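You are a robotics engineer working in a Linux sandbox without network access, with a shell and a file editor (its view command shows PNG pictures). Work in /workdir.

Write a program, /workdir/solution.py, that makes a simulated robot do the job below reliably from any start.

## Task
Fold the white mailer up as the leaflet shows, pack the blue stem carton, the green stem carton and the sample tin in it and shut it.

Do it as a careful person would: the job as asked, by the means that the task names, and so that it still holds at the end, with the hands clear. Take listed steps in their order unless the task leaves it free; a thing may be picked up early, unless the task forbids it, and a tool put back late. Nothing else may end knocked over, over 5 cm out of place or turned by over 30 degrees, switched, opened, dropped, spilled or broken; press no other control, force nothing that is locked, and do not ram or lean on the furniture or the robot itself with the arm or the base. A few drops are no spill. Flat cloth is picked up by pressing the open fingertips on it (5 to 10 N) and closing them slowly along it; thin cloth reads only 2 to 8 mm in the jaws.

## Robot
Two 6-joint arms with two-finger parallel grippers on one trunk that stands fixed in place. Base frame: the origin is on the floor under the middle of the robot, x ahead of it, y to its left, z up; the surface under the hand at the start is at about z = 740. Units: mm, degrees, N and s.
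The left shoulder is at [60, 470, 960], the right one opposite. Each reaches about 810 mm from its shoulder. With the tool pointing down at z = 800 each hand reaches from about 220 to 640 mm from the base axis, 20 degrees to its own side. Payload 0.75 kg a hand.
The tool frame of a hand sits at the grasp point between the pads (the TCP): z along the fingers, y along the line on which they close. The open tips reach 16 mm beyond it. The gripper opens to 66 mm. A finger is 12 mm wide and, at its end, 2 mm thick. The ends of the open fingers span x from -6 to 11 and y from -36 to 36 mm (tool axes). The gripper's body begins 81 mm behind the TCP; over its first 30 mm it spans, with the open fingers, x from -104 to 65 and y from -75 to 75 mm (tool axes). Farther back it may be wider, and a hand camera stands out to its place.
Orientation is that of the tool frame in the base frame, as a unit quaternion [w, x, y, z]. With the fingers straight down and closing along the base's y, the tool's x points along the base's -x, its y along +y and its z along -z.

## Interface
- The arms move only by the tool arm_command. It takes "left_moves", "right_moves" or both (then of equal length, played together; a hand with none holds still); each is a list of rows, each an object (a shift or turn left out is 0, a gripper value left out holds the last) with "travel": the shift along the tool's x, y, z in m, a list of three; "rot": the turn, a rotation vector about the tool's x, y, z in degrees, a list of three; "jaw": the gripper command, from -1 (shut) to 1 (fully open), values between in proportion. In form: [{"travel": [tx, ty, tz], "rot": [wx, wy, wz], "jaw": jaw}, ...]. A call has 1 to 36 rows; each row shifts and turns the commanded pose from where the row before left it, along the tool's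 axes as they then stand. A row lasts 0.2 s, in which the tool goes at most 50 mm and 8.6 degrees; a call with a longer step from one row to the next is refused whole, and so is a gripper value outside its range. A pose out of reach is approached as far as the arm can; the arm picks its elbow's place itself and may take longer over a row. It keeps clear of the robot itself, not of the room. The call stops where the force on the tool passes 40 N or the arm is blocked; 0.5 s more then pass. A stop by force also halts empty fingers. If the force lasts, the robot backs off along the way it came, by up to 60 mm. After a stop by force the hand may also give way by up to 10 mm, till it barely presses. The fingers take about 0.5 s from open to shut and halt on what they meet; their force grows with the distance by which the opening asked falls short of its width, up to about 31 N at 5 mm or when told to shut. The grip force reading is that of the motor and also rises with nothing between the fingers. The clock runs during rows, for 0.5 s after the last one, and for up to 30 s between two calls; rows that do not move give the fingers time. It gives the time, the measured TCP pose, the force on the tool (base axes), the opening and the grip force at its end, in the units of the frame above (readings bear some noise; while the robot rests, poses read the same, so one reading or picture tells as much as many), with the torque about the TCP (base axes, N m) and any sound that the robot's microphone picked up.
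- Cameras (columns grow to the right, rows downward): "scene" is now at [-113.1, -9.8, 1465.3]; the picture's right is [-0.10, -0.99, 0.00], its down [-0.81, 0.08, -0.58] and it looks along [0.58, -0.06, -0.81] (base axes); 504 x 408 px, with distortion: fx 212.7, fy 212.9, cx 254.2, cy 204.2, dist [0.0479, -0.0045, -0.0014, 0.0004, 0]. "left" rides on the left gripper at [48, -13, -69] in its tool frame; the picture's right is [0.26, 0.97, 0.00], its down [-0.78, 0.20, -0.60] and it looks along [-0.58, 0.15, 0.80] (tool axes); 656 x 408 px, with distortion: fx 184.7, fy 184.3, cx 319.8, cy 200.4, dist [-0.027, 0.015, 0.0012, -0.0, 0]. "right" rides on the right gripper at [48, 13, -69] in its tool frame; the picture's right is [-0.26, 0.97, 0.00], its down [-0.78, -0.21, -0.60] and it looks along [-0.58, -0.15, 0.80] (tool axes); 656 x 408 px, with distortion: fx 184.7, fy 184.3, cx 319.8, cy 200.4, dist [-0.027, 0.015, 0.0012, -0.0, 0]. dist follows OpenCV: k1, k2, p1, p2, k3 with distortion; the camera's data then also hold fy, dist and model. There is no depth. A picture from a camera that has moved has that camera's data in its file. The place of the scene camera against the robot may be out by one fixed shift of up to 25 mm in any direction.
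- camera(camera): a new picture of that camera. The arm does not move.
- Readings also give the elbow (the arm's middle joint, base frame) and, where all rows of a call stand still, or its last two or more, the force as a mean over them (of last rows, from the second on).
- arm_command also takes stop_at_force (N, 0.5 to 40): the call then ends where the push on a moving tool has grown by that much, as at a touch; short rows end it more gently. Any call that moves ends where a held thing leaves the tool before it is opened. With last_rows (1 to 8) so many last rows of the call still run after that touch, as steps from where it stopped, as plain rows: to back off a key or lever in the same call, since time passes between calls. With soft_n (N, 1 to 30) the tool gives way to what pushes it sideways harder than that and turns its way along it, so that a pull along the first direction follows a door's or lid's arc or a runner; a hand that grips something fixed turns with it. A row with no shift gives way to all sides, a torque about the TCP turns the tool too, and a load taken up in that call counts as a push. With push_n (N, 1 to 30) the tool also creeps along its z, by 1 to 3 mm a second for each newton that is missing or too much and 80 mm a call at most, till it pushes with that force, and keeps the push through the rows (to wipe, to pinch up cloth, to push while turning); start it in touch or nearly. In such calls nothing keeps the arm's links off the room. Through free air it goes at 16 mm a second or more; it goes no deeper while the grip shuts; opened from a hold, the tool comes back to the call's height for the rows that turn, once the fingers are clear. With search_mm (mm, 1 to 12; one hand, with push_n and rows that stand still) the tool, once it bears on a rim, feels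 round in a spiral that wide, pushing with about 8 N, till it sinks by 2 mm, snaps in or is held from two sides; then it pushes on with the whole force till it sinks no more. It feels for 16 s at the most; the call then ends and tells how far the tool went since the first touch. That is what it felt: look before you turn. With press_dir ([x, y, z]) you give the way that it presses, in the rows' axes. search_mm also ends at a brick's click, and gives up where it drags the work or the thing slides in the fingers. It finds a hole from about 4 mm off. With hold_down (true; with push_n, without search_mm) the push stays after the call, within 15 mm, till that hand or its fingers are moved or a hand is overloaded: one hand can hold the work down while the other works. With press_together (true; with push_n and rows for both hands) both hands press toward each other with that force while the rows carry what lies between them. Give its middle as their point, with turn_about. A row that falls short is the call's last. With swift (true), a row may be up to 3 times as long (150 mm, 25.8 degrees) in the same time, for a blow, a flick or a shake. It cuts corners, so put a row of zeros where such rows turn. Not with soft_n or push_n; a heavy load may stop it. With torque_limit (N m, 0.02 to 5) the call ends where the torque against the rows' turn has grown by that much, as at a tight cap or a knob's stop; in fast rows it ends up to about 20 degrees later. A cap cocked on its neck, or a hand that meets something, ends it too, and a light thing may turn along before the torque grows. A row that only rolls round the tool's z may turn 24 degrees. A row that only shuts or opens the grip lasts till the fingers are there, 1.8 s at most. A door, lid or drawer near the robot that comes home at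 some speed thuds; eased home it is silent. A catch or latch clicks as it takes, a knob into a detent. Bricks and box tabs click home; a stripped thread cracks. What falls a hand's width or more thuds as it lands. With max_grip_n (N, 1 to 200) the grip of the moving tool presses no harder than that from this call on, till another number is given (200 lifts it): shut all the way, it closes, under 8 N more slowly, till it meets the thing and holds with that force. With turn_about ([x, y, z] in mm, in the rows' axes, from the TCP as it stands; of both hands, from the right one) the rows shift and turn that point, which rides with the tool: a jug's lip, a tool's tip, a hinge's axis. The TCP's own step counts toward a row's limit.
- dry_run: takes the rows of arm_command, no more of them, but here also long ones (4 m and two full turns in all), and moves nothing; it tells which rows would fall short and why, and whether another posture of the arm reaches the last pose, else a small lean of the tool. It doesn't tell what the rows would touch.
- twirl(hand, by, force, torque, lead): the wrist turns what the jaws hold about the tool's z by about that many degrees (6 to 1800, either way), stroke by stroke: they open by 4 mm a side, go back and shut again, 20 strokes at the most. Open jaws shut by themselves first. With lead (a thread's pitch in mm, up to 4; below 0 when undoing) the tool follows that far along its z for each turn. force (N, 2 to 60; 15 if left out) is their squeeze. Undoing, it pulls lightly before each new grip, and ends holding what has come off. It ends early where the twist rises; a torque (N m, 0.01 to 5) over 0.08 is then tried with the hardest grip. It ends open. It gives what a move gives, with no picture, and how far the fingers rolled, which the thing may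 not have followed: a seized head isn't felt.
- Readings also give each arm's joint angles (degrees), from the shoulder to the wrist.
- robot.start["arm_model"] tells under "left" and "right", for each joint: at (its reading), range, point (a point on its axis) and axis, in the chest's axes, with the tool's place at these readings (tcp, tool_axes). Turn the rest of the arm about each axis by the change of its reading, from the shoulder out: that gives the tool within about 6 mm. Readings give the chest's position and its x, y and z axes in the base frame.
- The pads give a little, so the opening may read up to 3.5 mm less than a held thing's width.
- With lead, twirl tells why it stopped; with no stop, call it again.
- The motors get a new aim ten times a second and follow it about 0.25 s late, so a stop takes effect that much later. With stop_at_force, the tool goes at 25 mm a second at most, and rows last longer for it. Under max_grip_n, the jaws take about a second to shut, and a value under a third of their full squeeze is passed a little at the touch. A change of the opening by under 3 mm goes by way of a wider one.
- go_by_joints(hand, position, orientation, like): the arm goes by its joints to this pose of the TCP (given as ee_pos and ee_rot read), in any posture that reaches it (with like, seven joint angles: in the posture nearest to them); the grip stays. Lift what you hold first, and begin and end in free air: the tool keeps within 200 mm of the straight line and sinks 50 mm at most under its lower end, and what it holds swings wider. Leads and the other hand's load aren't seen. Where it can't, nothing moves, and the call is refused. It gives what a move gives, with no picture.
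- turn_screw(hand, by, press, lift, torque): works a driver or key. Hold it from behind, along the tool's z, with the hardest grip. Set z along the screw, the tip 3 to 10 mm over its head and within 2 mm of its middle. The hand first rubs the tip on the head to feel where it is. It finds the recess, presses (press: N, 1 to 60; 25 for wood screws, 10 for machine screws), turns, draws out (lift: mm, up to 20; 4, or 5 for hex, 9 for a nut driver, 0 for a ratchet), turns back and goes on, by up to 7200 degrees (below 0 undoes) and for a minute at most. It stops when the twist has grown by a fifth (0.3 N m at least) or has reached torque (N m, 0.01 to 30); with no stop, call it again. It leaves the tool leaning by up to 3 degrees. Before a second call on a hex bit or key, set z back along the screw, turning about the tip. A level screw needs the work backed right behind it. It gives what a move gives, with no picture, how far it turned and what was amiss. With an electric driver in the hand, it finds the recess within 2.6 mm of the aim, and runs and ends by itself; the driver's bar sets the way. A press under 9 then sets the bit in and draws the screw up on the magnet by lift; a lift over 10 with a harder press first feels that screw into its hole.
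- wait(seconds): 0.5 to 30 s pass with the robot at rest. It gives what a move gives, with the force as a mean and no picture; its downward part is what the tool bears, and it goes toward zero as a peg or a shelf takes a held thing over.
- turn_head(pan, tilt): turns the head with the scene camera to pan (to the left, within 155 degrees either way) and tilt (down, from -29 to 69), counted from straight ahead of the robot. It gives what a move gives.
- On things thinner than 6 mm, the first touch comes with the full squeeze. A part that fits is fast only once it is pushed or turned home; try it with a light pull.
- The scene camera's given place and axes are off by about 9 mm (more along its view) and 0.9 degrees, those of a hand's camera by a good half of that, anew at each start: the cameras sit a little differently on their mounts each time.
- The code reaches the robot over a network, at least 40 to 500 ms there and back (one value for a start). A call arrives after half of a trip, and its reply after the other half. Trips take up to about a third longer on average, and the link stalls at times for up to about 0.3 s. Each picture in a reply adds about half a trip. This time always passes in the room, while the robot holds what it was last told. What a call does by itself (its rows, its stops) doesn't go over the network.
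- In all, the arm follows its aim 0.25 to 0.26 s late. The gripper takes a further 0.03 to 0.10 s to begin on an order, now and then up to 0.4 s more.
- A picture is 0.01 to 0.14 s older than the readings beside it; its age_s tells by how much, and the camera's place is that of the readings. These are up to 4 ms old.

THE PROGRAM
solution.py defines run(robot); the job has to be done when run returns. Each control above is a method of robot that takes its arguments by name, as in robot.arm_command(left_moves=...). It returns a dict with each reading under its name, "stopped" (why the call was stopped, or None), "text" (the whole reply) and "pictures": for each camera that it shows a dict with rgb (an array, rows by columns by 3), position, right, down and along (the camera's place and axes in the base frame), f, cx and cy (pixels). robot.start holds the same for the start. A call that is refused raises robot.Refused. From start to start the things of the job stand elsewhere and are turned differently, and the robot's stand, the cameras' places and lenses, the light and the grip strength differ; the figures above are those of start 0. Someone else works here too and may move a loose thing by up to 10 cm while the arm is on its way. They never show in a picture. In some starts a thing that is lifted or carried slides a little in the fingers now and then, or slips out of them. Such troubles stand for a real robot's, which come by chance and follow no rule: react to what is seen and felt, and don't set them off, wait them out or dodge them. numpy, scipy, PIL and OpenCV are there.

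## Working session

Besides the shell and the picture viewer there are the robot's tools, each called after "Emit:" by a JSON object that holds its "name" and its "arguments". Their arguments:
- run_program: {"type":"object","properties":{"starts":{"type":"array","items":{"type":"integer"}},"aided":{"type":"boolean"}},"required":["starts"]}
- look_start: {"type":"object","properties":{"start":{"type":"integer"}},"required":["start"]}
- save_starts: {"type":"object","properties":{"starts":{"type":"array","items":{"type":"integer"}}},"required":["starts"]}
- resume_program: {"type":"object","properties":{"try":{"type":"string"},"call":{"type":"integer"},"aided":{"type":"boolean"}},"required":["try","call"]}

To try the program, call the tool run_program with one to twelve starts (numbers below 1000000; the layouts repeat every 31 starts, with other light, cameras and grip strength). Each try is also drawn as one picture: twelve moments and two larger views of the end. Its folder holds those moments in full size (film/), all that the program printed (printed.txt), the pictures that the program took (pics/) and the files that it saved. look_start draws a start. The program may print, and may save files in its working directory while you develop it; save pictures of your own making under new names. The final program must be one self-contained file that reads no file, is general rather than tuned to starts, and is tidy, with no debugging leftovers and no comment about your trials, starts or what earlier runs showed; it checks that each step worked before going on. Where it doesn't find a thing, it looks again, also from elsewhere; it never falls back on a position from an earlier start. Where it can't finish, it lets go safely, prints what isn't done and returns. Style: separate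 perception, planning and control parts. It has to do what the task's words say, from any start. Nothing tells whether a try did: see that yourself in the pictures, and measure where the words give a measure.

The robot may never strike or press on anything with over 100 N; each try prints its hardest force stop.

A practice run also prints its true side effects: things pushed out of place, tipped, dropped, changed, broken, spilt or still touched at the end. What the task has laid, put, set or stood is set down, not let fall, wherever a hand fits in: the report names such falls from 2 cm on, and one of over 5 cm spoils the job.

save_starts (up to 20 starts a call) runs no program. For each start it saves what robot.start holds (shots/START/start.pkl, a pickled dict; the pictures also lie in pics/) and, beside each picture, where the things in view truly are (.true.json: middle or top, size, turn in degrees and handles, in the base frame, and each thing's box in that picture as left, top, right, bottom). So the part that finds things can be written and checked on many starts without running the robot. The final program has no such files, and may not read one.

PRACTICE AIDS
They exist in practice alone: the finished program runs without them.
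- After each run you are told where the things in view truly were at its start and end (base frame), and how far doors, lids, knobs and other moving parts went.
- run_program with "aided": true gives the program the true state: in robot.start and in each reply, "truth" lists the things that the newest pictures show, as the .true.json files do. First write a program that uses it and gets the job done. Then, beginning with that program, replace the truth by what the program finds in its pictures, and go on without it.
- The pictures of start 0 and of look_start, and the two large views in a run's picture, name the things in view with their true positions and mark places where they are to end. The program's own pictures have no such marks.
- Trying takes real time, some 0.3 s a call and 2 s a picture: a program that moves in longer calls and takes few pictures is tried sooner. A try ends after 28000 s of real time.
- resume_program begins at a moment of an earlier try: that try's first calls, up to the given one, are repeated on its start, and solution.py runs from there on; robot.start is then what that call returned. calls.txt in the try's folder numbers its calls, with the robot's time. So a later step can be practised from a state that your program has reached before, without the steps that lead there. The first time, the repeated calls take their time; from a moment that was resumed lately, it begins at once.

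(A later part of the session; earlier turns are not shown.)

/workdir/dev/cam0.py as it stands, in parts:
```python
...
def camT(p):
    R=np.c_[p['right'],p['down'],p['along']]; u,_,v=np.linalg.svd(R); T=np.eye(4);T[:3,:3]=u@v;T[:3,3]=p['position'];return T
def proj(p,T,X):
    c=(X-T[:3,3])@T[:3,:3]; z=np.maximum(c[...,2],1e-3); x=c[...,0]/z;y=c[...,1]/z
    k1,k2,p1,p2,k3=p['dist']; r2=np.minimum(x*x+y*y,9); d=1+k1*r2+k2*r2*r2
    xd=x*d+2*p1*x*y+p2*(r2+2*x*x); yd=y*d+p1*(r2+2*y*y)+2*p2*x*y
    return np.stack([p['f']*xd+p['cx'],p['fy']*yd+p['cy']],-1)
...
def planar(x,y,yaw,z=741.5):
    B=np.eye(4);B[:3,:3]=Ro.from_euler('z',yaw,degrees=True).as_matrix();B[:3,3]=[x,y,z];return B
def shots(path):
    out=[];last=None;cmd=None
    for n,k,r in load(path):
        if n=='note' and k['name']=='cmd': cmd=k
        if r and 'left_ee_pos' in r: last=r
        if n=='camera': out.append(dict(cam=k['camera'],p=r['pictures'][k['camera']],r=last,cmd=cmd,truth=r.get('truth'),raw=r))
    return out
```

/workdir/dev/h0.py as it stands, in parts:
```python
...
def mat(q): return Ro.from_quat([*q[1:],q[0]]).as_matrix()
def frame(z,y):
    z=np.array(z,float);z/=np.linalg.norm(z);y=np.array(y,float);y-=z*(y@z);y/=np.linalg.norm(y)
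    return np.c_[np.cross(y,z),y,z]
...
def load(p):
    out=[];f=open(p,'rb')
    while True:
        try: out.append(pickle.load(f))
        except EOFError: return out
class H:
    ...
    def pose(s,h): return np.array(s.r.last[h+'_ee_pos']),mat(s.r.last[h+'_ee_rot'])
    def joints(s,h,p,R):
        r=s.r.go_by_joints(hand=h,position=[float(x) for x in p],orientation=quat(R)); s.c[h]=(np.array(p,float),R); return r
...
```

View /workdir/pics/m.png

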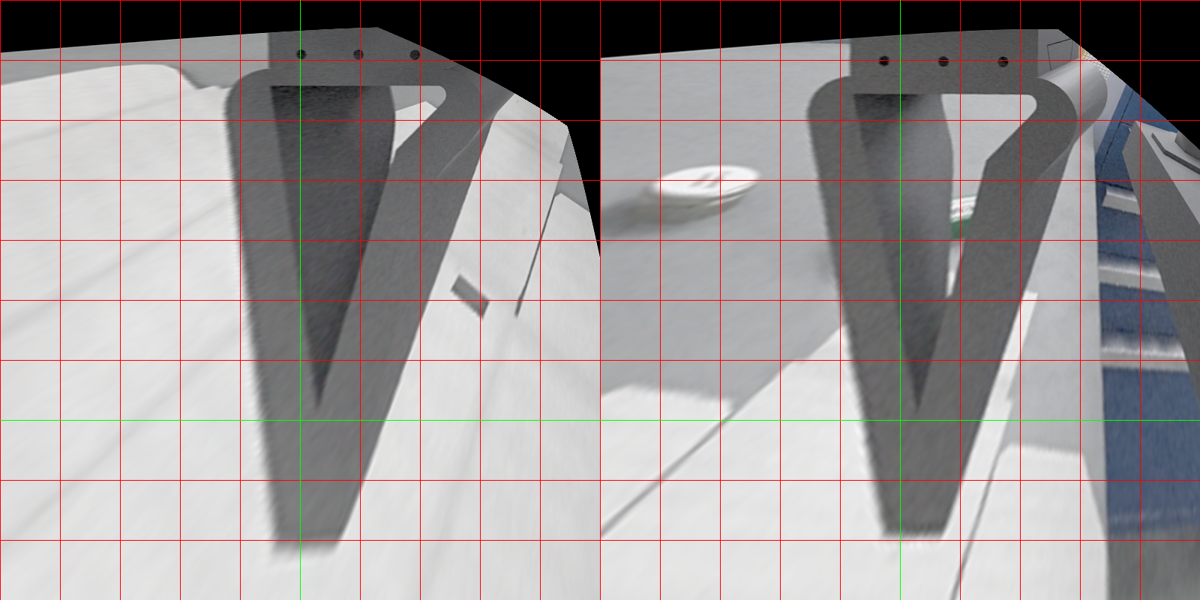

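```bash
cd /workdir/dev; cat >> t4.py <<'E'
def ray(uv):
    x=cv2.undistortPoints(np.array([[uv]],float),np.array([[p['f'],0,p['cx']],[0,p['fy'],p['cy']],[0,0,1]]),p['dist'])[0,0];return T[:3,:3]@[*x,1]
for name,Ls in {'outer':[(-1,247,90,85,210),(1,247,89,405,150),(1,376,57,519,70),(-1,131,117,0,188),(1,279,80,480,133),(-1,216,96,40,214)],'far':[(-1,144,145,109,359),(1,376,91,519,341),(1,313,105,412,359),(-1,198,133,180,359),(-1,225,127,219,359)],'near':[(1,310,73,407,159),(1,279,80,341,171),(1,255,86,291,183)]}.items():
    N=[]
    for sg,*q in Ls:
        q=np.reshape(q,(2,2))/2+[199.75,119.75];n=np.cross(ray(q[0]),ray(q[1]));N.append(n/np.linalg.norm(n)*[1,sg,1])
    u,s,v=np.linalg.svd(N);print(name,(v[2]/-v[2,2]).round(3),s.round(3))
E
python3 t4.py | tail -3
cat > t5.py <<'E'
from cam0 import *
import sys
from scipy.optimize import least_squares
from scipy.ndimage import map_coordinates, gaussian_filter
ear=[(86,57.2),(131.5,57.2),(135,60.5),(135,99),(110,113.5),(86,115.2)]
half=[[(11,-117),(85,-117)],[(x,-y) for x,y in ear[:0:-1]],[(136,-55.5),(151.5,-55.5)],[(152,-52),(220,-49),(220,-39)],[(220,-17),(220,17)],[(220,39),(220,49),(152,52)],[(151.5,55.5),(136,55.5)],ear[1:],
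[(88,121),(100,127),(111,136),(122,149),(131,162.5),(131,195.5),(77,214),(77,221.7)],[(72.5,223),(72,262),(70,268),(66,274),(58,278),(50,279),(0,279)],[(79.5,17),(79.5,39.8),(84.2,39.8),(84.2,17),(79.5,17)],[(79.5,-39.8),(79.5,-17),(84.2,-17),(84.2,-39.8),(79.5,-39.8)]]
X=[];N=[];ID=[];segs=[];K=[]
def add(a,b,kind):
    a=np.array(a,float);b=np.array(b,float);l=np.linalg.norm(b-a);n=int(l/3)
    for t in (np.arange(n)+.5)/max(n,1):
        q=a+(b-a)*t;d=(b-a)/l
        for s in(1,-1): X.append([s*q[0],q[1],1.5]);N.append([s*d[1],-d[0],0]);ID.append(len(segs));K.append(kind)
    segs.append((a,b))
for pl in half:
    for a,b in zip(pl,pl[1:]): add(a,b,0)
for a,b in [((0,54),(75,54)),((0,-54),(75,-54)),((0,117),(70,117)),((0,221.9),(65,221.9)),((85,62),(85,110)),((85,-110),(85,-62)),((77,125),(77,208)),((88.3,-12),(88.3,12)),((155,-45),(155,45))]: add(a,b,1)
X=np.array(X);N=np.array(N);ID=np.array(ID);K=np.array(K)
def upd(T,d):
    T=T.copy();T[:3,:3]=Ro.from_rotvec(d[:3]).as_matrix()@T[:3,:3];T[:3,3]+=d[3:];return T
def truthB(truths):
    piv={'back wall':(0,54),'front wall':(0,-54),'left outer wall':(-88.3,0),'right outer wall':(88.3,0),'left inner wall':(-158.2,0),'right inner wall':(158.2,0),'left wall top':(-151.5,0),'right wall top':(151.5,0),'lid':(0,117),'tuck flap':(0,221.9),'left back ear':(-84.8,86.3),'left front ear':(-84.8,-86.3),'right back ear':(84.8,86.3),'right front ear':(84.8,-86.3)}
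    D={t['name'][13:]:t['pivot'] for T in truths for t in T if t['name'][13:] in piv}
    a=np.array([complex(*piv[k]) for k in D]);b=np.array([complex(*D[k][:2]) for k in D]);r=np.angle(((b-b.mean())*np.conj(a-a.mean())).sum());c=b.mean()-a.mean()*np.exp(1j*r)
    return planar(c.real,c.imag,np.degrees(r))
if __name__=='__main__':
  res={}
  for run in sys.argv[1:]:
    SS=shots(f'../runs/{run}/log.pkl');B=truthB([s['truth'] for s in SS]);out=[]
    for a in('right','left'):
        S=[s for s in SS if s['cam']==a and s['r'][a+'_grip_width']>65]
        med=np.percentile([s['p']['rgb'].mean(2) for s in S],90,axis=0); mask=cv2.dilate((med<75).astype(np.uint8),np.ones((7,7)))
        for sh in S:
            p=sh['p'];T0=np.linalg.inv(B)@camT(p);T=T0;g=gaussian_filter(p['rgb'].mean(2),0.7)
            for rng in (25,20,15,10,6,4,3,2,2):
                uv=proj(p,T,X);n=proj(p,T,X+N*.5)-uv;tt=proj(p,T,X+np.cross(N,[0,0,.5]))-uv;nn=tt[:,::-1]*[1,-1];nn/=np.linalg.norm(nn,axis=1)[:,None]+1e-9;sc=(n*nn).sum(1)*2;n=nn*np.sign(sc)[:,None];sc=abs(sc)
                s=np.arange(-rng-2,rng+2.01,.125 if rng<4 else .25);Sm=uv[:,None]+n[:,None]*s[:,None];ds=s[1]-s[0]
                v=map_coordinates(g,[Sm[...,1],Sm[...,0]],order=1);m=map_coordinates(mask,[Sm[...,1],Sm[...,0]],order=0,cval=1)
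                gr=-np.gradient(gaussian_filter(v,(0,.5/ds)),axis=1)/ds*(m==0);k=gr.argmax(1);ok=(gr.max(1)>10)&(m[:,len(s)//2]==0)&(K==0)
                if rng==2:
                    k2=gaussian_filter(v,(0,1/ds),mode='nearest').argmin(1);k=np.where(K,k2,k);ok|=(K==1)&(m.max(1)==0)&(abs(s[k])<3)
                tg=uv+n*s[k][:,None]
                r=least_squares(lambda d:((proj(p,upd(T,d),X[ok])-tg[ok])*n[ok]).sum(1),np.zeros(6),loss='cauchy',f_scale=rng/4,x_scale=[.01]*3+[1]*3)
                T=upd(T,r.x)
            e=np.median(abs(r.fun))
            if e<.4 and ok.sum()>150:
                for i,f in zip(ID[ok],-r.fun/sc[ok]): res.setdefault(i,[]).append(f)
                out.append(dict(a=a,T=B@T,T0=camT(p),r={k:v for k,v in sh['r'].items() if k not in('truth','pictures')},cmd=sh['cmd'],e=e,n=ok.sum()))
            else: print('bad',a,e,ok.sum())
    pickle.dump(out,open(f'cal_{run}.pkl','wb'))
  for i in sorted(res): print(*segs[i],np.median(res[i]).round(2),end=' | ')
E
python3 t5.py 005_start0 005_start21
```

```text
outer [ 0.239  0.396 -1.   ] [2.43  0.308 0.015]
far [-0.357  0.094 -1.   ] [2.218 0.282 0.014]
near [ 0.196  0.102 -1.   ] [1.694e+00 3.610e-01 1.000e-03]
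bad right 0.9440441821459494 230
bad right 1.019207987532734 337
[  11. -117.] [  85. -117.] 0.1 | [  86.  -115.2] [ 110.  -113.5] -0.1 | [ 110.  -113.5] [135. -99.] 0.18 | [135. -99.] [135.  -60.5] 0.21 | [135.  -60.5] [131.5 -57.2] -0.4 | [136.  -55.5] [151.5 -55.5] 0.01 | [152. -52.] [220. -49.] -0.45 | [220. -49.] [220. -39.] -0.14 | [220. -17.] [220.  17.] -0.07 | [220.  39.] [220.  49.] -0.09 | [220.  49.] [152.  52.] -0.2 | [151.5  55.5] [136.   55.5] 0.33 | [131.5  57.2] [135.   60.5] -0.66 | [135.   60.5] [135.  99.] 0.16 | [135.  99.] [110.  113.5] 0.3 | [110.  113.5] [ 86.  115.2] 0.16 | [ 88. 121.] [100. 127.] -0.71 | [100. 127.] [111. 136.] -0.81 | [111. 136.] [122. 149.] -0.81 | [122. 149.] [131.  162.5] -0.76 | [131.  162.5] [131.  195.5] 0.24 | [131.  195.5] [ 77. 214.] 1.4 | [ 77. 214.] [ 77.  221.7] 0.95 | [ 72.5 223. ] [ 72. 262.] 0.44 | [ 72. 262.] [ 70. 268.] -0.03 | [ 70. 268.] [ 66. 274.] -0.55 | [ 66. 274.] [ 58. 278.] -0.41 | [ 58. 278.] [ 50. 279.] 0.01 | [ 50. 279.] [  0. 279.] 0.25 | [79.5 17. ] [79.5 39.8] 0.14 | [79.5 39.8] [84.2 39.8] -0.11 | [84.2 39.8] [84.2 17. ] 0.07 | [84.2 17. ] [79.5 17. ] 0.24 | [ 79.5 -39.8] [ 79.5 -17. ] 0.12 | [ 79.5 -17. ] [ 84.2 -17. ] -0.13 | [ 84.2 -17. ] [ 84.2 -39.8] 0.01 | [ 84.2 -39.8] [ 79.5 -39.8] 0.27 | [ 0. 54.] [75. 54.] -0.01 | [  0. -54.] [ 75. -54.] 0.13 | [  0. 117.] [ 70. 117.] 0.53 | [  0.  221.9] [ 65.  221.9] 1.21 | [85. 62.] [ 85. 110.] -0.13 | [  85. -110.] [ 85. -62.] -0.28 | [ 77. 125.] [ 77. 208.] -0.07 | [ 88.3 -12. ] [88.3 12. ] -0.12 | [155. -45.] [155.  45.] 0.31 | 
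```

```bash
cd /workdir/dev; cat > t6.py <<'E'
from cam0 import *
np.set_printoptions(suppress=True,linewidth=200,precision=2)
def rot(ax,a): return Ro.from_rotvec(np.array(ax,float)*a).as_matrix()
def toq(a,j):
    sg=-1 if a=='left' else 1
    return np.radians([sg*j[0],j[1],j[3]-90,sg*j[4],j[5],sg*j[6]])
AX=np.array([[0,0,1],[0,1,0],[0,1,0],[1,0,0],[0,1,0],[1,0,0.]]);OFF=np.array([[0,0,0],[59.55,0,300],[200,0,0],[100,0,0],[69.74,0,0],[130,0,0]])
RT=np.array([[0,0,1],[0,1,0],[-1,0,0.]])
def fk(a,q):
    p=np.array([60,470 if a=='left' else -470,960.]);R=np.eye(3);P=[];A=[]
    for i in range(6):
        P.append(p);A.append(R@AX[i]);R=R@rot(AX[i],q[i]);p=p+R@OFF[i]
    return p,R@RT,np.array(P),np.array(A)
def grav(a,q):
    p,R,P,A=fk(a,q)
    ms=[(1,.8,P[1]+(P[2]-P[1])*.7),(2,.8,P[2]+(P[3]-P[2])*.52),(3,.32,(P[3]+P[4])/2),(4,.41,P[4]+(P[5]-P[4])*.67),(5,.115,P[5]+R[:,2]*40),(5,.42,P[5]+R@[-34,0,25]),(5,.17,P[5]+R@[10,0,70])]
    t=np.zeros(6)
    for k,m,c in ms:
        for i in range(k+1): t[i]+=A[i]@np.cross(c-P[i],[0,0,-9.81*m])/1000
    return t
if __name__=='__main__':
  for run in ['005_start0']:
    D=pickle.load(open(f'cal_{run}.pkl','rb'))
    for a in('right','left'):
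        E=[];print(run,a)
        for d in [d for d in D if d['a']==a]:
            r=d['r'];q=toq(a,r[a+'_joint angles']);p,R,P,A=fk(a,q)
            pm,Rm=np.array(r[a+'_ee_pos']),mat(r[a+'_ee_rot'])
            E.append(np.r_[(pm-p)@R,np.degrees(Ro.from_matrix(R.T@Rm).as_rotvec())])
            J=np.r_[np.cross(A,p-P).T,A.T]
            C=np.eye(4);C[:3,:3]=Rm;C[:3,3]=pm;M=np.linalg.inv(C)@d['T0']
            if a=='right': M[:3,3]-=[1.6,3.6,3.6]
            W=d['T']@np.linalg.inv(M)
            e=np.r_[W[:3,3]-pm,Ro.from_matrix(W[:3,:3]@Rm.T).as_rotvec()]
            c=np.r_[pm-d['cmd']['p'],Ro.from_matrix(Rm@d['cmd']['R'].T).as_rotvec()]
            if a=='right' and len(E)<22: print(np.degrees(q).round(),e[:3].round(1),np.degrees(np.linalg.solve(J,e)).round(1),'g',grav(a,q)[1:].round(1),'lag',c[:3].round(),np.degrees(np.linalg.solve(J,c)).round(1))
        print(np.mean(E,0),np.std(E,0))
E
python3 t6.py
```

```text
005_start0 right
[ 52.  51. -37.   9. 100.  68.] [-5.7  3.6  8. ] [-1.  -0.9  0.7  4.5  0.2  0.4] g [11.8  4.4 -0.  -0.3 -0. ] lag [ 0. -3. -7.] [-0.2  0.6  0.3 -0.2 -0.  -0.1]
[ 52.  51. -37.   9. 100.  69.] [-5.6  3.5  7.7] [-1.  -1.   0.8  4.5  0.1  0.4] g [11.8  4.4 -0.  -0.3 -0. ] lag [ 1. -2. -7.] [-0.1  0.9 -0.2 -0.2 -0.  -0.1]
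[ 54.  29.   7. -16.  62.  30.] [-8.1 -0.   1.8] [-0.7 -0.8  0.4  4.1  0.5  0.5] g [ 9.4  3.9  0.2 -0.  -0. ] lag [ -4.  -4. -17.] [-0.   2.4 -0.2  0.3  0.2  0.1]
[ 55.  42. -12. -27.  58. -49.] [-3.  -5.4  0.9] [-1.  -1.3  1.6  3.1 -0.9  1.2] g [11.1  4.4  0.2  0.1 -0. ] lag [-4. -4. -7.] [ 0.1  0.3  0.9  0.1 -0.1  0.2]
[ 55.  22.  28. -48.  13. 146.] [ 1.8 -1.2  3.3] [-0.9 -0.5 -0.4  8.7 -0.1 -4.1] g [8.2 3.6 0.2 0.1 0.1] lag [ -2.  -5. -17.] [-0.2  2.3 -0.4  1.9  0.4 -1.8]
[38. 24. 10. 25. 62. -2.] [-1.5  3.1  8.8] [-0.9 -0.8  0.3  3.4  0.8  0.7] g [ 8.9  4.2 -0.3 -0.   0. ] lag [-4. -1. -5.] [ 0.2  0.3  0.6 -0.  -0.1  0.4]
[ 65.  53. -32. -34.  78. -62.] [-3.6 -5.2  0.7] [-0.9 -1.9  2.2  3.3 -1.1  1.3] g [12.1  4.5  0.4 -0.1 -0. ] lag [-1. -3. -6.] [-0.1  0.7 -0.3  0.3  0.6 -0.1]
[ 51.  40. -12. -24.  93. -74.] [-4.2 -2.3 -0.1] [-1.3 -1.1  0.8  3.5 -0.6  0.1] g [10.4  3.9  0.2 -0.5  0. ] lag [ -2.  -4. -18.] [-0.2  2.8 -0.5  0.2  0.5  0.3]
[ 61.  28.  10. -32.  42. -46.] [-0.9 -5.5  2.2] [-1.  -1.1  0.8  3.1 -0.4  1.1] g [ 9.4  4.1  0.2  0.1 -0. ] lag [ -2.  -5. -20.] [-0.1  2.5 -0.4  0.6  0.6 -0.5]
[ 56.  42. -23. -15.  89. -10.] [-7.2 -1.9  2.4] [-0.9 -1.4  1.4  3.6 -0.3  0.7] g [11.2  4.4  0.2 -0.2 -0. ] lag [-3. -2. -7.] [ 0.1  0.6  0.5  0.  -0.1 -0.1]
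[41. 33. -9. 15. 73. -3.] [-3.4  2.   7.9] [-0.9 -0.9  0.5  3.4  0.5  0.6] g [10.3  4.5 -0.2 -0.   0. ] lag [ -5.  -2. -21.] [ 0.3  2.3  0.4 -0.3 -0.5  0.4]
[48. 29.  2. 10. 57. -9.] [-3.7  0.   6.1] [-1.  -1.1  1.   3.8  0.1  0.4] g [ 9.7  4.4 -0.1  0.2  0. ] lag [ -2.  -4. -20.] [-0.1  2.6 -0.4 -0.   0.4  0.4]
[ 68.  33.  -9. -36.  74. -29.] [-4.8 -7.  -0.3] [-0.9 -1.6  1.5  3.4 -0.6  1.2] g [10.3  4.5  0.4 -0.1 -0. ] lag [ 0. -1. -5.] [-0.2  0.7 -0.4  0.4  0.3  0.1]
[43. 36.  2. 31. 50. 69.] [1.7 5.5 9.8] [-1.1 -0.3 -0.4  4.6  1.2 -0.1] g [10.1  4.  -0.2  0.   0. ] lag [ -5.  -3. -18.] [ 0.2  2.2 -0.3 -0.4  0.3  0.1]
[50. 28.  8. 13. 43. 15.] [-2.8  0.7  6.2] [-0.9 -0.9  0.5  4.1  0.5  0.3] g [ 9.6  4.2 -0.1  0.3  0. ] lag [ -3.  -5. -21.] [-0.   2.6 -0.2 -0.4  0.3  0.5]
[ 40.  30.  -8.  18.  75. -39.] [-2.7 -0.1  7.4] [-1.1 -1.4  1.5  3.4 -0.4  0.2] g [10.1  4.5 -0.3 -0.   0. ] lag [-3. -2. -6.] [ 0.   0.4  0.7 -0.1 -0.1  0.3]
[ 40.  51. -29.  22.  94.  66.] [-1.8  5.6  9.3] [-1.  -0.3 -0.2  4.4  0.9  0.3] g [11.6  4.2 -0.2 -0.4 -0. ] lag [-3. -2. -7.] [ 0.1  0.5  0.7 -0.1 -0.2 -0.2]
[ 47.  47. -34.  17.  81.  42.] [-4.1  2.3  9.7] [-0.9 -0.8  0.4  4.   0.7  0.5] g [11.9  4.8 -0.2  0.   0. ] lag [ -5.  -7. -31.] [-0.1  2.9  0.7 -0.1  0.   0.6]
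[ 45.  48. -36.  27.  96.  86.] [-1.5  4.  11.7] [-1.1 -0.5 -0.   4.5  0.6  0.2] g [11.7  4.5 -0.3 -0.3 -0. ] lag [-0.  0. -6.] [ 0.1  0.8 -0.3 -0.3 -0.   0.1]
[ 37.  45. -27.  12.  94.  28.] [-4.   2.9  7.2] [-1.  -0.7  0.5  3.8  0.6  0.4] g [11.4  4.4 -0.1 -0.2  0. ] lag [ -5.  -1. -22.] [ 0.2  2.9 -0.2  0.   0.2  0.7]
[48. 19. 19. 35. 31. 39.] [1.  2.4 9.4] [-0.9 -0.7 -0.2  4.4  1.3  0.2] g [ 8.5  4.3 -0.1  0.3  0.1] lag [ -2.  -4. -19.] [-0.1  2.4 -0.1 -0.3  0.1  0.4]
[-0.02 -0.    0.03  0.01 -0.04  0.06] [0.28 0.23 0.21 0.05 0.06 0.06]
005_start0 left
[-0.1  -0.05  0.    0.01 -0.06 -0.04] [0.27 0.32 0.33 0.07 0.06 0.07]
```

```bash
cd /workdir/dev; cat > t7.py <<'E'
from t6 import *
def sk(v): return np.array([[0,-v[2],v[1]],[v[2],0,-v[0]],[-v[1],v[0],0]])
for run in ['005_start0','005_start21']:
    D=pickle.load(open(f'cal_{run}.pkl','rb'))
    for a in('right','left'):
        F={};Y=[]
        for d in [d for d in D if d['a']==a]:
            r=d['r'];q=toq(a,r[a+'_joint angles']);p,R,P,A=fk(a,q)
            pm,Rm=np.array(r[a+'_ee_pos']),mat(r[a+'_ee_rot'])
            J=np.r_[np.cross(A,p-P).T/57.3,A.T]
            C=np.eye(4);C[:3,:3]=Rm;C[:3,3]=pm;M=np.linalg.inv(C)@d['T0']
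            W=d['T']@np.linalg.inv(M)
            Y.append(np.r_[W[:3,3]-pm,57.3*Ro.from_matrix(W[:3,:3]@Rm.T).as_rotvec()])
            c=np.linalg.solve(J,np.r_[pm-d['cmd']['p'],57.3*Ro.from_matrix(Rm@d['cmd']['R'].T).as_rotvec()])
            g=grav(a,q);Z=np.zeros((3,3))
            f=dict(off=J,camt=np.r_[R,Z],camr=np.r_[Z,R],comp=(J*g)[:,1:5],back=(J*np.tanh(g/.03))[:,3:],dirn=J*np.sign(c-[0,1.6,.2,0,.1,.1]),baset=np.r_[np.eye(3),Z],baser=np.r_[-sk(p-P[0])/57.3,np.eye(3)][:,:2],
                links=np.r_[np.c_[(P[2]-P[1])/306,(P[4]-P[2])/300],np.zeros((3,2))],gain=J*q,sin=np.c_[J*np.sin(q),J*np.cos(q)],sin2=np.c_[J*np.sin(2*q),J*np.cos(2*q)])
            for k,v in f.items(): F.setdefault(k,[]).append(v)
        Y=np.array(Y);w=np.tile([1,1,1,3,3,3],len(Y));print(run,a)
        for ks in ['off camt camr','off camt camr comp','off camt camr back','off camt camr comp back','off camt camr comp back dirn','off camt camr comp back baset baser links','off camt camr comp back gain']:
            A=np.hstack([np.vstack(F[k]) for k in ks.split()]);n=A.shape[1]
            x=np.linalg.lstsq(np.r_[A*w[:,None],np.eye(n)*.1],np.r_[Y.ravel()*w,np.zeros(n)],rcond=None)[0]
            print('  ',ks[13:],(Y-(A@x).reshape(-1,6)).std(0),x if ks.endswith('comp back') else x[19:])
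E
python3 t7.py
```

```text
005_start0 right
    [0.65 1.12 0.81 0.23 0.13 0.11] []
    comp [0.63 0.81 0.77 0.18 0.21 0.09] []
    back [0.67 0.94 0.82 0.2  0.19 0.08] []
    comp back [0.63 0.81 0.77 0.18 0.21 0.09] [-1.04 -1.33 -0.02  3.92 -0.14  0.18  1.42 -3.71 -2.83  0.4   0.68  0.18  0.04  0.11  0.84 -0.1  -0.    0.01  0.01]
    comp back dirn [0.65 0.77 0.69 0.16 0.2  0.09] [-0.04  0.04  0.06 -0.03 -0.01  0.02]
    comp back baset baser links [0.27 0.36 0.24 0.11 0.09 0.04] [-2.1  -2.8  -0.44 -0.02  1.07  0.12 -0.59]
    comp back gain [0.63 0.53 0.68 0.19 0.19 0.11] [ 0.59  0.88 -0.29 -0.01  0.26 -0.06]
005_start0 left
    [0.49 0.57 0.42 0.1  0.11 0.16] []
    comp [0.45 0.52 0.44 0.13 0.13 0.12] []
    back [0.51 0.59 0.43 0.1  0.13 0.13] []
    comp back [0.46 0.52 0.44 0.12 0.13 0.13] [  0.26  -1.19   0.61  -1.65  -0.92  -0.15   0.55   1.04 -10.67  -0.16  -0.17  -0.15   0.03   0.11   0.55  -0.02  -0.1   -0.    -0.19]
    comp back dirn [0.44 0.51 0.41 0.13 0.12 0.12] [-0.01  0.03  0.06 -0.02  0.03 -0.05]
    comp back baset baser links [0.25 0.26 0.31 0.09 0.08 0.05] [-4.32  2.25 -0.58 -0.23  0.22 -0.23  1.13]
    comp back gain [0.41 0.41 0.45 0.12 0.1  0.14] [ 0.31  1.39 -0.09  0.47 -0.45  0.08]
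005_start21 right
    [0.22 0.35 0.26 0.12 0.08 0.07] []
    comp [0.21 0.33 0.25 0.13 0.08 0.06] []
    back [0.22 0.34 0.26 0.12 0.08 0.06] []
    comp back [0.21 0.32 0.25 0.13 0.08 0.06] [-0.19 -0.24  0.56  0.08 -0.24  0.06  2.4   2.26 -3.79 -0.62 -0.28  0.06  0.01 -0.05 -0.13  0.04 -0.02 -0.02 -0.01]
    comp back dirn [0.22 0.32 0.24 0.12 0.08 0.07] [ 0.01  0.01  0.    0.03 -0.01  0.  ]
    comp back baset baser links [0.21 0.25 0.23 0.09 0.07 0.06] [ 2.53 -0.7  -0.24 -0.22  0.17 -0.49  0.09]
    comp back gain [0.23 0.29 0.24 0.12 0.08 0.06] [-0.07 -0.    0.15  0.06  0.11  0.05]
005_start21 left
    [0.25 0.24 0.35 0.1  0.07 0.07] []
    comp [0.24 0.22 0.37 0.1  0.08 0.06] []
    back [0.25 0.26 0.35 0.09 0.08 0.07] []
    comp back [0.24 0.24 0.36 0.09 0.07 0.07] [ 0.7  -0.4   0.19 -2.05  0.15 -0.05  3.25 -0.49  4.1   0.09  0.11 -0.05  0.    0.04  0.11 -0.05 -0.03 -0.02 -0.08]
    comp back dirn [0.24 0.23 0.35 0.09 0.08 0.07] [-0.   -0.01 -0.01 -0.01  0.    0.01]
    comp back baset baser links [0.19 0.2  0.31 0.09 0.06 0.04] [-0.38  1.96 -0.09 -0.24 -0.12 -0.61  1.78]
    comp back gain [0.2  0.21 0.35 0.09 0.07 0.08] [ 0.13  0.8   0.    0.21 -0.09  0.02]
```

```bash
cd /workdir/dev; cat > t8.py <<'E'
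from t6 import *
import cv2
img=np.full((600,1500,3),255,np.uint8);ci=0
for run in ['005_start0','005_start21']:
    D=pickle.load(open(f'cal_{run}.pkl','rb'))
    for a in('right','left'):
        C=[];T=[];G=[]
        for d in [d for d in D if d['a']==a]:
            r=d['r'];q=toq(a,r[a+'_joint angles']);p,R,P,A=fk(a,q)
            pm,Rm=np.array(r[a+'_ee_pos']),mat(r[a+'_ee_rot'])
            J=np.r_[np.cross(A,p-P).T/1000,A.T]
            C.append(np.degrees(np.linalg.solve(J,np.r_[(pm-d['cmd']['p'])/1000,Ro.from_matrix(Rm@d['cmd']['R'].T).as_rotvec()])))
            T.append(J.T@np.r_[r[a+'_mean force'],r[a+'_torque']]);G.append(grav(a,q))
        C,T,G=map(np.array,(C,T,G));print(run,a)
        col=[(255,0,0),(0,160,0),(0,0,255),(0,0,0)][ci];ci+=1
        for j in range(6):
            A=np.c_[C[:,j],G[:,j],np.ones(len(C))];x=np.linalg.lstsq(A,T[:,j],rcond=1e-6)[0];print('  ',j,x,(T[:,j]-A@x).std().round(2),'|T|',np.percentile(T[:,j],[5,25,75,95]),'lag',np.percentile(C[:,j],[5,25,75,95]))
            for c,t,g in zip(C[:,j],T[:,j],G[:,j]):
                cv2.circle(img,(int(125+250*j+(c-1.6*(j==1))*(70 if j==1 else 120)),int(150-t*[200,20,50,400,300,600][j])),2,col,-1)
                cv2.circle(img,(int(125+250*j+(c-1.6*(j==1))*(70 if j==1 else 120)),int(450-(g-[0,10,4,0,0,0][j])*[1,30,100,200,200,600][j])),2,col,-1)
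img[:,::250]=0;img[:,125::250]=200;img[150::300]=200
cv2.imwrite('../pics/m.png',img)
E
python3 t8.py
```

```text
005_start0 right
   0 [0.02 0.   0.03] 0.87 |T| [-1.17 -0.62  0.72  1.42] lag [-0.21 -0.14  0.11  0.21]
   1 [-0.03  0.02  0.25] 1.03 |T| [-1.28 -0.09  1.02  1.87] lag [0.24 0.56 2.47 2.85]
   2 [  4.47   2.63 -12.4 ] 2.28 |T| [-4.39 -3.72  3.72  4.82] lag [-0.4  -0.29  0.58  1.13]
   3 [-0.16  0.05 -0.03] 0.24 |T| [-0.43 -0.23  0.16  0.29] lag [-0.35 -0.17  0.21  0.55]
   4 [-2.96 -2.32 -0.16] 2.17 |T| [-3.43 -2.39  2.61  3.53] lag [-0.52 -0.12  0.29  0.54]
   5 [0.01 0.42 0.01] 0.05 |T| [-0.08 -0.03  0.05  0.08] lag [-0.34 -0.02  0.36  0.53]
005_start0 left
   0 [-1.21  0.   -0.02] 1.36 |T| [-1.91 -1.19  1.1   2.22] lag [-0.25 -0.16  0.11  0.14]
   1 [-0.12 -0.6   7.71] 1.05 |T| [-1.32 -0.19  1.12  2.17] lag [0.4  2.47 3.3  3.48]
   2 [ 5.18  0.66 -4.17] 1.85 |T| [-5.41 -4.79 -3.01  4.53] lag [-0.9  -0.68 -0.16  0.89]
   3 [-0.31  0.19  0.1 ] 0.23 |T| [-0.3  -0.15  0.15  0.47] lag [-0.4  -0.01  0.55  0.93]
   4 [-4.91  2.72 -0.83] 1.82 |T| [-4.53 -3.8  -2.14  3.28] lag [-0.31  0.18  0.66  0.83]
   5 [ 0.01 -1.08 -0.01] 0.05 |T| [-0.09 -0.07  0.05  0.11] lag [-0.5  -0.31  0.16  0.35]
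005_start21 right
   0 [0.12 0.   0.08] 0.96 |T| [-1.01 -0.75  0.66  1.75] lag [-0.23 -0.13  0.17  0.25]
   1 [-0.21  0.05  0.12] 1.21 |T| [-1.82 -0.41  1.38  2.03] lag [0.27 0.54 2.48 2.72]
   2 [ 8.17 -2.88  9.87] 2.27 |T| [-5.14 -4.08  4.63  5.45] lag [-0.38 -0.16  0.61  0.93]
   3 [-0.12 -0.03 -0.04] 0.31 |T| [-0.54 -0.3   0.23  0.38] lag [-0.44 -0.12  0.38  0.86]
   4 [-1.88 -4.09 -0.57] 2.39 |T| [-3.47 -2.57  2.64  3.83] lag [-0.52 -0.31  0.29  0.57]
   5 [ 0.01 -0.12  0.02] 0.05 |T| [-0.07 -0.03  0.06  0.09] lag [-0.94 -0.45 -0.01  0.23]
005_start21 left
   0 [-4.04  0.    0.34] 1.46 |T| [-2.14 -1.26  1.49  2.24] lag [-0.12 -0.05  0.13  0.18]
   1 [-0.    0.13 -0.76] 1.19 |T| [-0.83 -0.2   1.44  2.83] lag [0.27 1.23 3.03 3.3 ]
   2 [ 5.13  1.58 -8.93] 2.24 |T| [-5.34 -4.61  2.2   4.91] lag [-0.93 -0.38  0.4   1.01]
   3 [-0.09 -0.15  0.07] 0.31 |T| [-0.38 -0.22  0.26  0.61] lag [-0.33 -0.12  0.44  0.79]
   4 [-3.72  5.86 -1.76] 2.38 |T| [-4.42 -4.02  0.68  3.65] lag [-0.29  0.01  0.36  0.7 ]
   5 [ 0.12 -0.84  0.01] 0.05 |T| [-0.1  -0.05  0.07  0.1 ] lag [-0.65 -0.34  0.01  0.18]
```

View /workdir/pics/m.png

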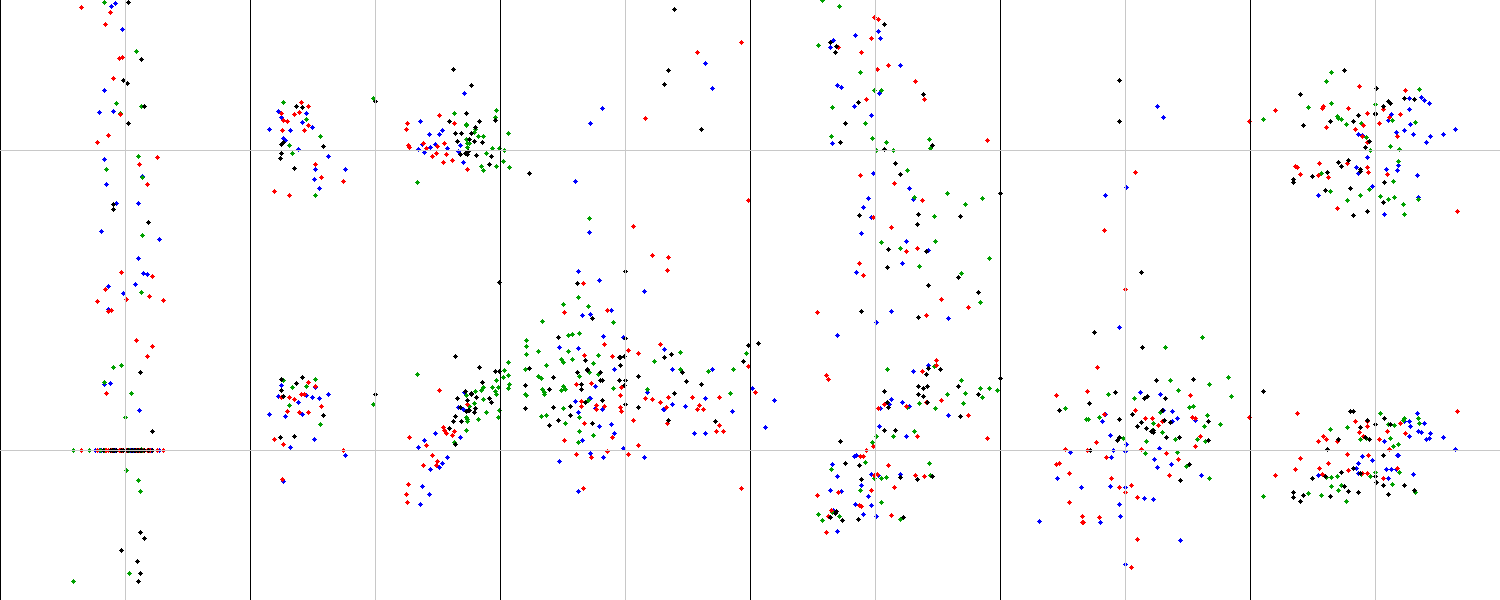

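```bash
cd /workdir; cat > solution.py <<'E'
import sys; sys.path.insert(0,'/workdir/dev')
from t6 import *
def ik(a,p,R,q):
    for i in range(20):
        p1,R1,P,A=fk(a,q);J=np.r_[np.cross(A,p1-P).T,A.T];q=q+np.linalg.solve(J,np.r_[p-p1,Ro.from_matrix(R@R1.T).as_rotvec()])
    return q
def run(robot):
    h=H(robot); r=h.r;f=open('out.txt','w')
    D=frame([0,0,-1],[0,1,0])
    park={'left':[350,300,1000],'right':[350,-420,1000]}
    for a in park: h.joints(a,park[a],D)
    a='right';R=frame([0.1,0.1,-1],[-1,1,0]);p=np.array([350,-100,840.])
    h.go(a,p,R,jaw=-1)
    def meas(): return ik(a,*h.pose(a),toq(a,r.last[a+'_joint angles']))
    q0=ik(a,p,R,meas())
    for j,amp in enumerate([.6,2.4,1.2,1.5,1.5,1.5]):
        out=[]
        for k in [-6,-3,-2,-1,0,1,2,3,4,5,6,6,5,4,3,2,1,0,-1,-2,-3,-4,-5,-6,-6,0]:
            q=q0.copy();q[j]+=np.radians(amp*k/6);h.go(a,*fk(a,q)[:2],step=50);out.append((amp*k/6,np.degrees(meas()-q0)[j]))
        print(j,'\n',np.array(out).T,file=f)
    for z in [800,790,780,777,774,771,768,765,760,755,750,745,740,735,740,745,750,755,760,763,766,769,772,775,780]:
        x=h.go(a,[350,-100,z],R); x=r.wait(seconds=.5)
        print(z,x[a+'_ee_pos'],x[a+'_mean force'],x[a+'_torque'],np.degrees(meas()-ik(a,*h.c[a],meas())),file=f)
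        if z in(800,765,735): r.camera(camera=a)
E
```

```text
(no output)
```

Emit:
{"name": "run_program", "arguments": {"starts": [0]}}

```text
start 0: the program ran to its end; ended at 205 s after 212 calls; force stops 1, the hardest at 40 N; side effects: none; picture: runs/006_start0/film.png
truly, at the start (base frame, mm): white mailer middle [350.0, -94.0, 741.0], turned -97.0 degrees; blue stem carton middle [372.0, 167.0, 749.0], turned -6.0 degrees; white mailer inside top [354.0, -94.0, 743.0], turned -97.0 degrees; green stem carton middle [378.0, -355.0, 749.0], turned 40.0 degrees; sample tin middle [520.0, -342.0, 748.0], turned -61.0 degrees; white mailer left front ear middle [279.0, 24.0, 741.0], turned to -0.0 degrees (shut 90.0, open 0.0); white mailer front wall middle [265.0, -83.0, 741.0], turned to 0.0 degrees (shut 90.0, open 0.0); white mailer left outer wall middle [364.0, 25.0, 741.0], turned to -0.0 degrees (shut 90.0, open 0.0); white mailer left wall top middle [369.0, 60.0, 741.0], turned to 0.0 degrees (shut 90.0, open 0.0); white mailer right inner wall middle [327.0, -281.0, 741.0], turned to 0.0 degrees (shut 90.0, open 0.0); white mailer left inner wall middle [373.0, 94.0, 741.0], turned to 0.0 degrees (shut 90.0, open 0.0); white mailer right wall top middle [331.0, -247.0, 741.0], turned to 0.0 degrees (shut 90.0, open 0.0); white mailer right back ear middle [420.0, -212.0, 741.0], turned to 0.0 degrees (shut 90.0, open 0.0); white mailer left back ear middle [446.0, 4.0, 741.0], turned to 0.0 degrees (shut 90.0, open 0.0); white mailer right outer wall middle [335.0, -213.0, 741.0], turned to -0.0 degrees (shut 90.0, open 0.0); white mailer back wall middle [435.0, -104.0, 741.0], turned to -0.0 degrees (shut 90.0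, open 0.0)
truly, at the end (base frame, mm): white mailer middle [353.0, -90.0, 741.0], turned -97.0 degrees; blue stem carton middle [372.0, 167.0, 749.0], turned -6.0 degrees; white mailer inside top [357.0, -90.0, 743.0], turned -97.0 degrees; green stem carton middle [378.0, -355.0, 749.0], turned 40.0 degrees; sample tin middle [520.0, -342.0, 748.0], turned -61.0 degrees; white mailer front wall middle [269.0, -79.0, 742.0], turned to 0.1 degrees (shut 90.0, open 0.0); white mailer back wall middle [438.0, -100.0, 741.0], turned to -0.0 degrees (shut 90.0, open 0.0); white mailer right outer wall middle [338.0, -209.0, 742.0], turned to 0.1 degrees (shut 90.0, open 0.0); white mailer right front ear middle [256.0, -188.0, 742.0], turned to 0.0 degrees (shut 90.0, open 0.0); white mailer left outer wall middle [368.0, 29.0, 742.0], turned to 0.0 degrees (shut 90.0, open 0.0); white mailer right back ear middle [423.0, -208.0, 742.0], turned to 0.0 degrees (shut 90.0, open 0.0); white mailer right wall top middle [334.0, -244.0, 742.0], turned to 0.0 degrees (shut 90.0, open 0.0); white mailer left front ear middle [283.0, 28.0, 742.0], turned to 0.0 degrees (shut 90.0, open 0.0); white mailer left back ear middle [450.0, 8.0, 742.0], turned to 0.0 degrees (shut 90.0, open 0.0); white mailer left wall top middle [372.0, 64.0, 742.0], turned to -0.0 degrees (shut 90.0, open 0.0); white mailer lid middle [521.0, -111.0, 741.0], turned to 0.0 degrees (shut 90.0, open 0.0)
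truly, parts that move: white mailer left front ear turns from 90 (shut) to 0 (open) degrees: -0 at the start, -0 to -0 on the way, 0 at the end; white mailer front wall turns from 90 (shut) to 0 (open) degrees: 0 at the start, 0 to 0.1 on the way, 0.1 at the end; white mailer left outer wall turns from 90 (shut) to 0 (open) degrees: -0 at the start, -0 to 0.1 on the way, 0 at the end; white mailer left wall top turns from 90 (shut) to 0 (open) degrees: 0 at the start, 0 to 0 on the way, -0 at the end; white mailer right inner wall turns from 90 (shut) to 0 (open) degrees: 0 at the start, 0 to 0 on the way, 0 at the end; white mailer left inner wall turns from 90 (shut) to 0 (open) degrees: 0 at the start, 0 to 0 on the way, 0 at the end; white mailer right wall top turns from 90 (shut) to 0 (open) degrees: 0 at the start, 0 to 0 on the way, 0 at the end; white mailer right back ear turns from 90 (shut) to 0 (open) degrees: 0 at the start, 0 to 0 on the way, 0 at the end
STOP stopped in row 1 (right hand): the force on the tool passed its limit at 40 N (the readings are from after the stop); the commanded pose is now the measured one
```

```bash
cd /workdir; cat runs/006_start0/out.txt
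```

```text
0 
 [[-0.6  -0.3  -0.2  -0.1   0.    0.1   0.2   0.3   0.4   0.5   0.6   0.6   0.5   0.4   0.3   0.2   0.1   0.   -0.1  -0.2  -0.3  -0.4  -0.5  -0.6  -0.6   0.  ]
 [-0.45 -0.47 -0.44 -0.32 -0.29 -0.16 -0.08 -0.03  0.07  0.24  0.28  0.31  0.33  0.34  0.34  0.3   0.25  0.24  0.12  0.02 -0.14 -0.31 -0.34 -0.43 -0.45 -0.2 ]]
1 
 [[-2.4  -1.2  -0.8  -0.4   0.    0.4   0.8   1.2   1.6   2.    2.4   2.4   2.    1.6   1.2   0.8   0.4   0.   -0.4  -0.8  -1.2  -1.6  -2.   -2.4  -2.4   0.  ]
 [ 0.07  0.02  0.01 -0.03  0.25  0.74  1.22  1.32  1.89  2.25  2.67  2.74  2.78  2.77  2.82  2.78  2.72  2.47  2.13  1.66  1.43  0.95  0.51  0.22  0.1   0.21]]
2 
 [[-1.2  -0.6  -0.4  -0.2   0.    0.2   0.4   0.6   0.8   1.    1.2   1.2   1.    0.8   0.6   0.4   0.2   0.   -0.2  -0.4  -0.6  -0.8  -1.   -1.2  -1.2   0.  ]
 [-0.73 -0.86 -0.32 -0.14 -0.17  0.25  0.57  0.5   0.85  0.95  1.25  1.25  1.3   1.3   0.92  0.82  0.5   0.5   0.28  0.16 -0.13 -0.47 -0.73 -0.65 -0.74 -0.01]]
3 
 [[-1.5  -0.75 -0.5  -0.25  0.    0.25  0.5   0.75  1.    1.25  1.5   1.5   1.25  1.    0.75  0.5   0.25  0.   -0.25 -0.5  -0.75 -1.   -1.25 -1.5  -1.5   0.  ]
 [-1.18 -0.84 -0.62 -0.62 -0.25 -0.26  0.13  0.13  0.79  0.79  1.18  1.18  1.26  1.25  0.84  0.73  0.32  0.27 -0.38 -0.38 -0.65 -0.75 -1.03 -1.27 -1.27 -0.12]]
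4 
 [[-1.5  -0.75 -0.5  -0.25  0.    0.25  0.5   0.75  1.    1.25  1.5   1.5   1.25  1.    0.75  0.5   0.25  0.   -0.25 -0.5  -0.75 -1.   -1.25 -1.5  -1.5   0.  ]
 [-1.24 -1.09 -0.98 -0.38 -0.38 -0.09 -0.11  0.31  1.14  1.14  1.62  1.62  1.28  1.14  0.86  0.88  0.32  0.34  0.01 -0.04 -0.4  -0.9  -1.05 -1.47 -1.6  -0.03]]
5 
 [[-1.5  -0.75 -0.5  -0.25  0.    0.25  0.5   0.75  1.    1.25  1.5   1.5   1.25  1.    0.75  0.5   0.25  0.   -0.25 -0.5  -0.75 -1.   -1.25 -1.5  -1.5   0.  ]
 [-1.69 -1.03 -0.91 -0.77 -0.77 -0.08 -0.09  0.17  0.12  0.93  1.08  1.08  1.09  1.21  1.14  1.16  0.48  0.15  0.28  0.1  -0.25 -0.72 -0.76 -1.31 -1.31  0.28]]
800 [350.4, -101.3, 797.7] [1.55, 1.64, 4.57] [-0.22, 0.15, -0.01] [-0.09  0.36 -0.16 -0.16  0.25  0.12]
790 [350.2, -101.5, 787.5] [1.63, 1.98, 4.17] [-0.23, 0.15, 0.04] [-0.08  0.35 -0.09 -0.17  0.19  0.13]
780 [350.6, -101.3, 777.1] [0.47, 0.98, 4.09] [-0.22, 0.18, -0.01] [-0.11  0.46 -0.22 -0.17  0.2   0.11]
777 [350.2, -101.5, 773.9] [1.04, 0.26, 4.53] [-0.24, 0.17, 0.07] [-0.07  0.5  -0.26 -0.23  0.37  0.08]
774 [350.0, -101.6, 769.9] [0.21, -0.7, 4.22] [-0.25, 0.16, 0.02] [-0.08  0.64 -0.3  -0.14  0.36  0.01]
771 [349.8, -101.8, 767.6] [-1.24, -1.76, 4.21] [-0.23, 0.19, 0.02] [-0.07  0.51 -0.23 -0.14  0.42  0.01]
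768 [349.9, -101.7, 764.0] [-0.97, -1.87, 4.67] [-0.24, 0.16, 0.06] [-0.08  0.61 -0.27 -0.14  0.37  0.02]
765 [349.8, -101.8, 761.1] [0.74, 0.89, 4.36] [-0.23, 0.16, 0.01] [-0.09  0.52 -0.09 -0.08  0.12 -0.04]
760 [350.0, -101.8, 756.5] [0.02, -0.26, 5.73] [-0.26, 0.23, 0.0] [-0.13  0.42  0.01 -0.01 -0.05 -0.13]
755 [350.4, -101.4, 756.4] [-4.85, -7.16, 13.44] [-0.36, 0.32, -0.01] [-0.14 -0.14 -0.13  0.02  0.66 -0.18]
750 [351.4, -100.1, 756.5] [-4.7, -7.52, 20.28] [-0.41, 0.4, 0.01] [-0.13 -0.8  -0.07 -0.02  0.75 -0.14]
745 [352.4, -98.5, 756.6] [-8.52, -11.93, 25.26] [-0.44, 0.43, -0.01] [-0.12 -1.4  -0.14  0.04  1.   -0.22]
740 [352.6, -96.8, 757.1] [-2.64, -2.55, 0.0] [0.2, -0.14, -0.02] [-0.04 -2.07 -0.18  0.16  1.4  -0.14]
735 [353.9, -96.0, 757.3] [-3.6, -4.33, 4.52] [-0.19, 0.18, 0.0] [-0.1  -2.69 -0.26  0.17  1.83 -0.23]
740 [353.0, -96.9, 756.8] [-1.48, -1.48, -0.39] [0.26, -0.2, -0.03] [-0.02 -2.02 -0.19 -0.11  1.32  0.08]
745 [352.0, -98.2, 756.8] [5.81, 7.65, -3.46] [-0.08, 0.13, -0.03] [-0.07 -1.39 -0.24  0.11  1.19 -0.09]
750 [351.5, -99.0, 756.9] [6.66, 9.05, -7.39] [0.24, -0.1, -0.07] [-0.07 -0.79 -0.17  0.02  0.69  0.  ]
755 [350.8, -100.0, 760.7] [5.55, 7.44, -7.54] [0.23, -0.1, -0.02] [-0.11 -0.65 -0.19  0.15  0.92 -0.14]
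760 [350.6, -99.9, 766.7] [5.54, 7.4, -7.61] [0.24, -0.13, -0.06] [-0.08 -0.77 -0.2   0.14  1.05 -0.11]
763 [350.7, -100.0, 769.2] [4.49, 5.83, -7.45] [0.23, -0.16, -0.03] [-0.1  -0.7  -0.21  0.14  0.99 -0.12]
766 [350.7, -100.1, 772.0] [4.42, 6.11, -7.38] [0.2, -0.14, 0.0] [-0.1  -0.68 -0.2   0.14  0.95 -0.13]
769 [350.5, -100.6, 775.2] [4.13, 5.98, -7.31] [0.26, -0.16, -0.02] [-0.08 -0.75 -0.12 -0.02  1.    0.01]
772 [350.6, -100.7, 778.5] [3.98, 5.99, -7.28] [0.21, -0.15, -0.01] [-0.1  -0.78 -0.13 -0.01  1.05 -0.01]
775 [350.3, -100.8, 781.3] [3.44, 5.38, -7.31] [0.21, -0.17, 0.01] [-0.07 -0.79 -0.07 -0.03  0.99  0.14]
780 [350.0, -101.3, 785.5] [3.26, 3.81, -7.05] [0.18, -0.1, -0.03] [-0.11 -0.72 -0.01  0.06  0.96  0.04]
```

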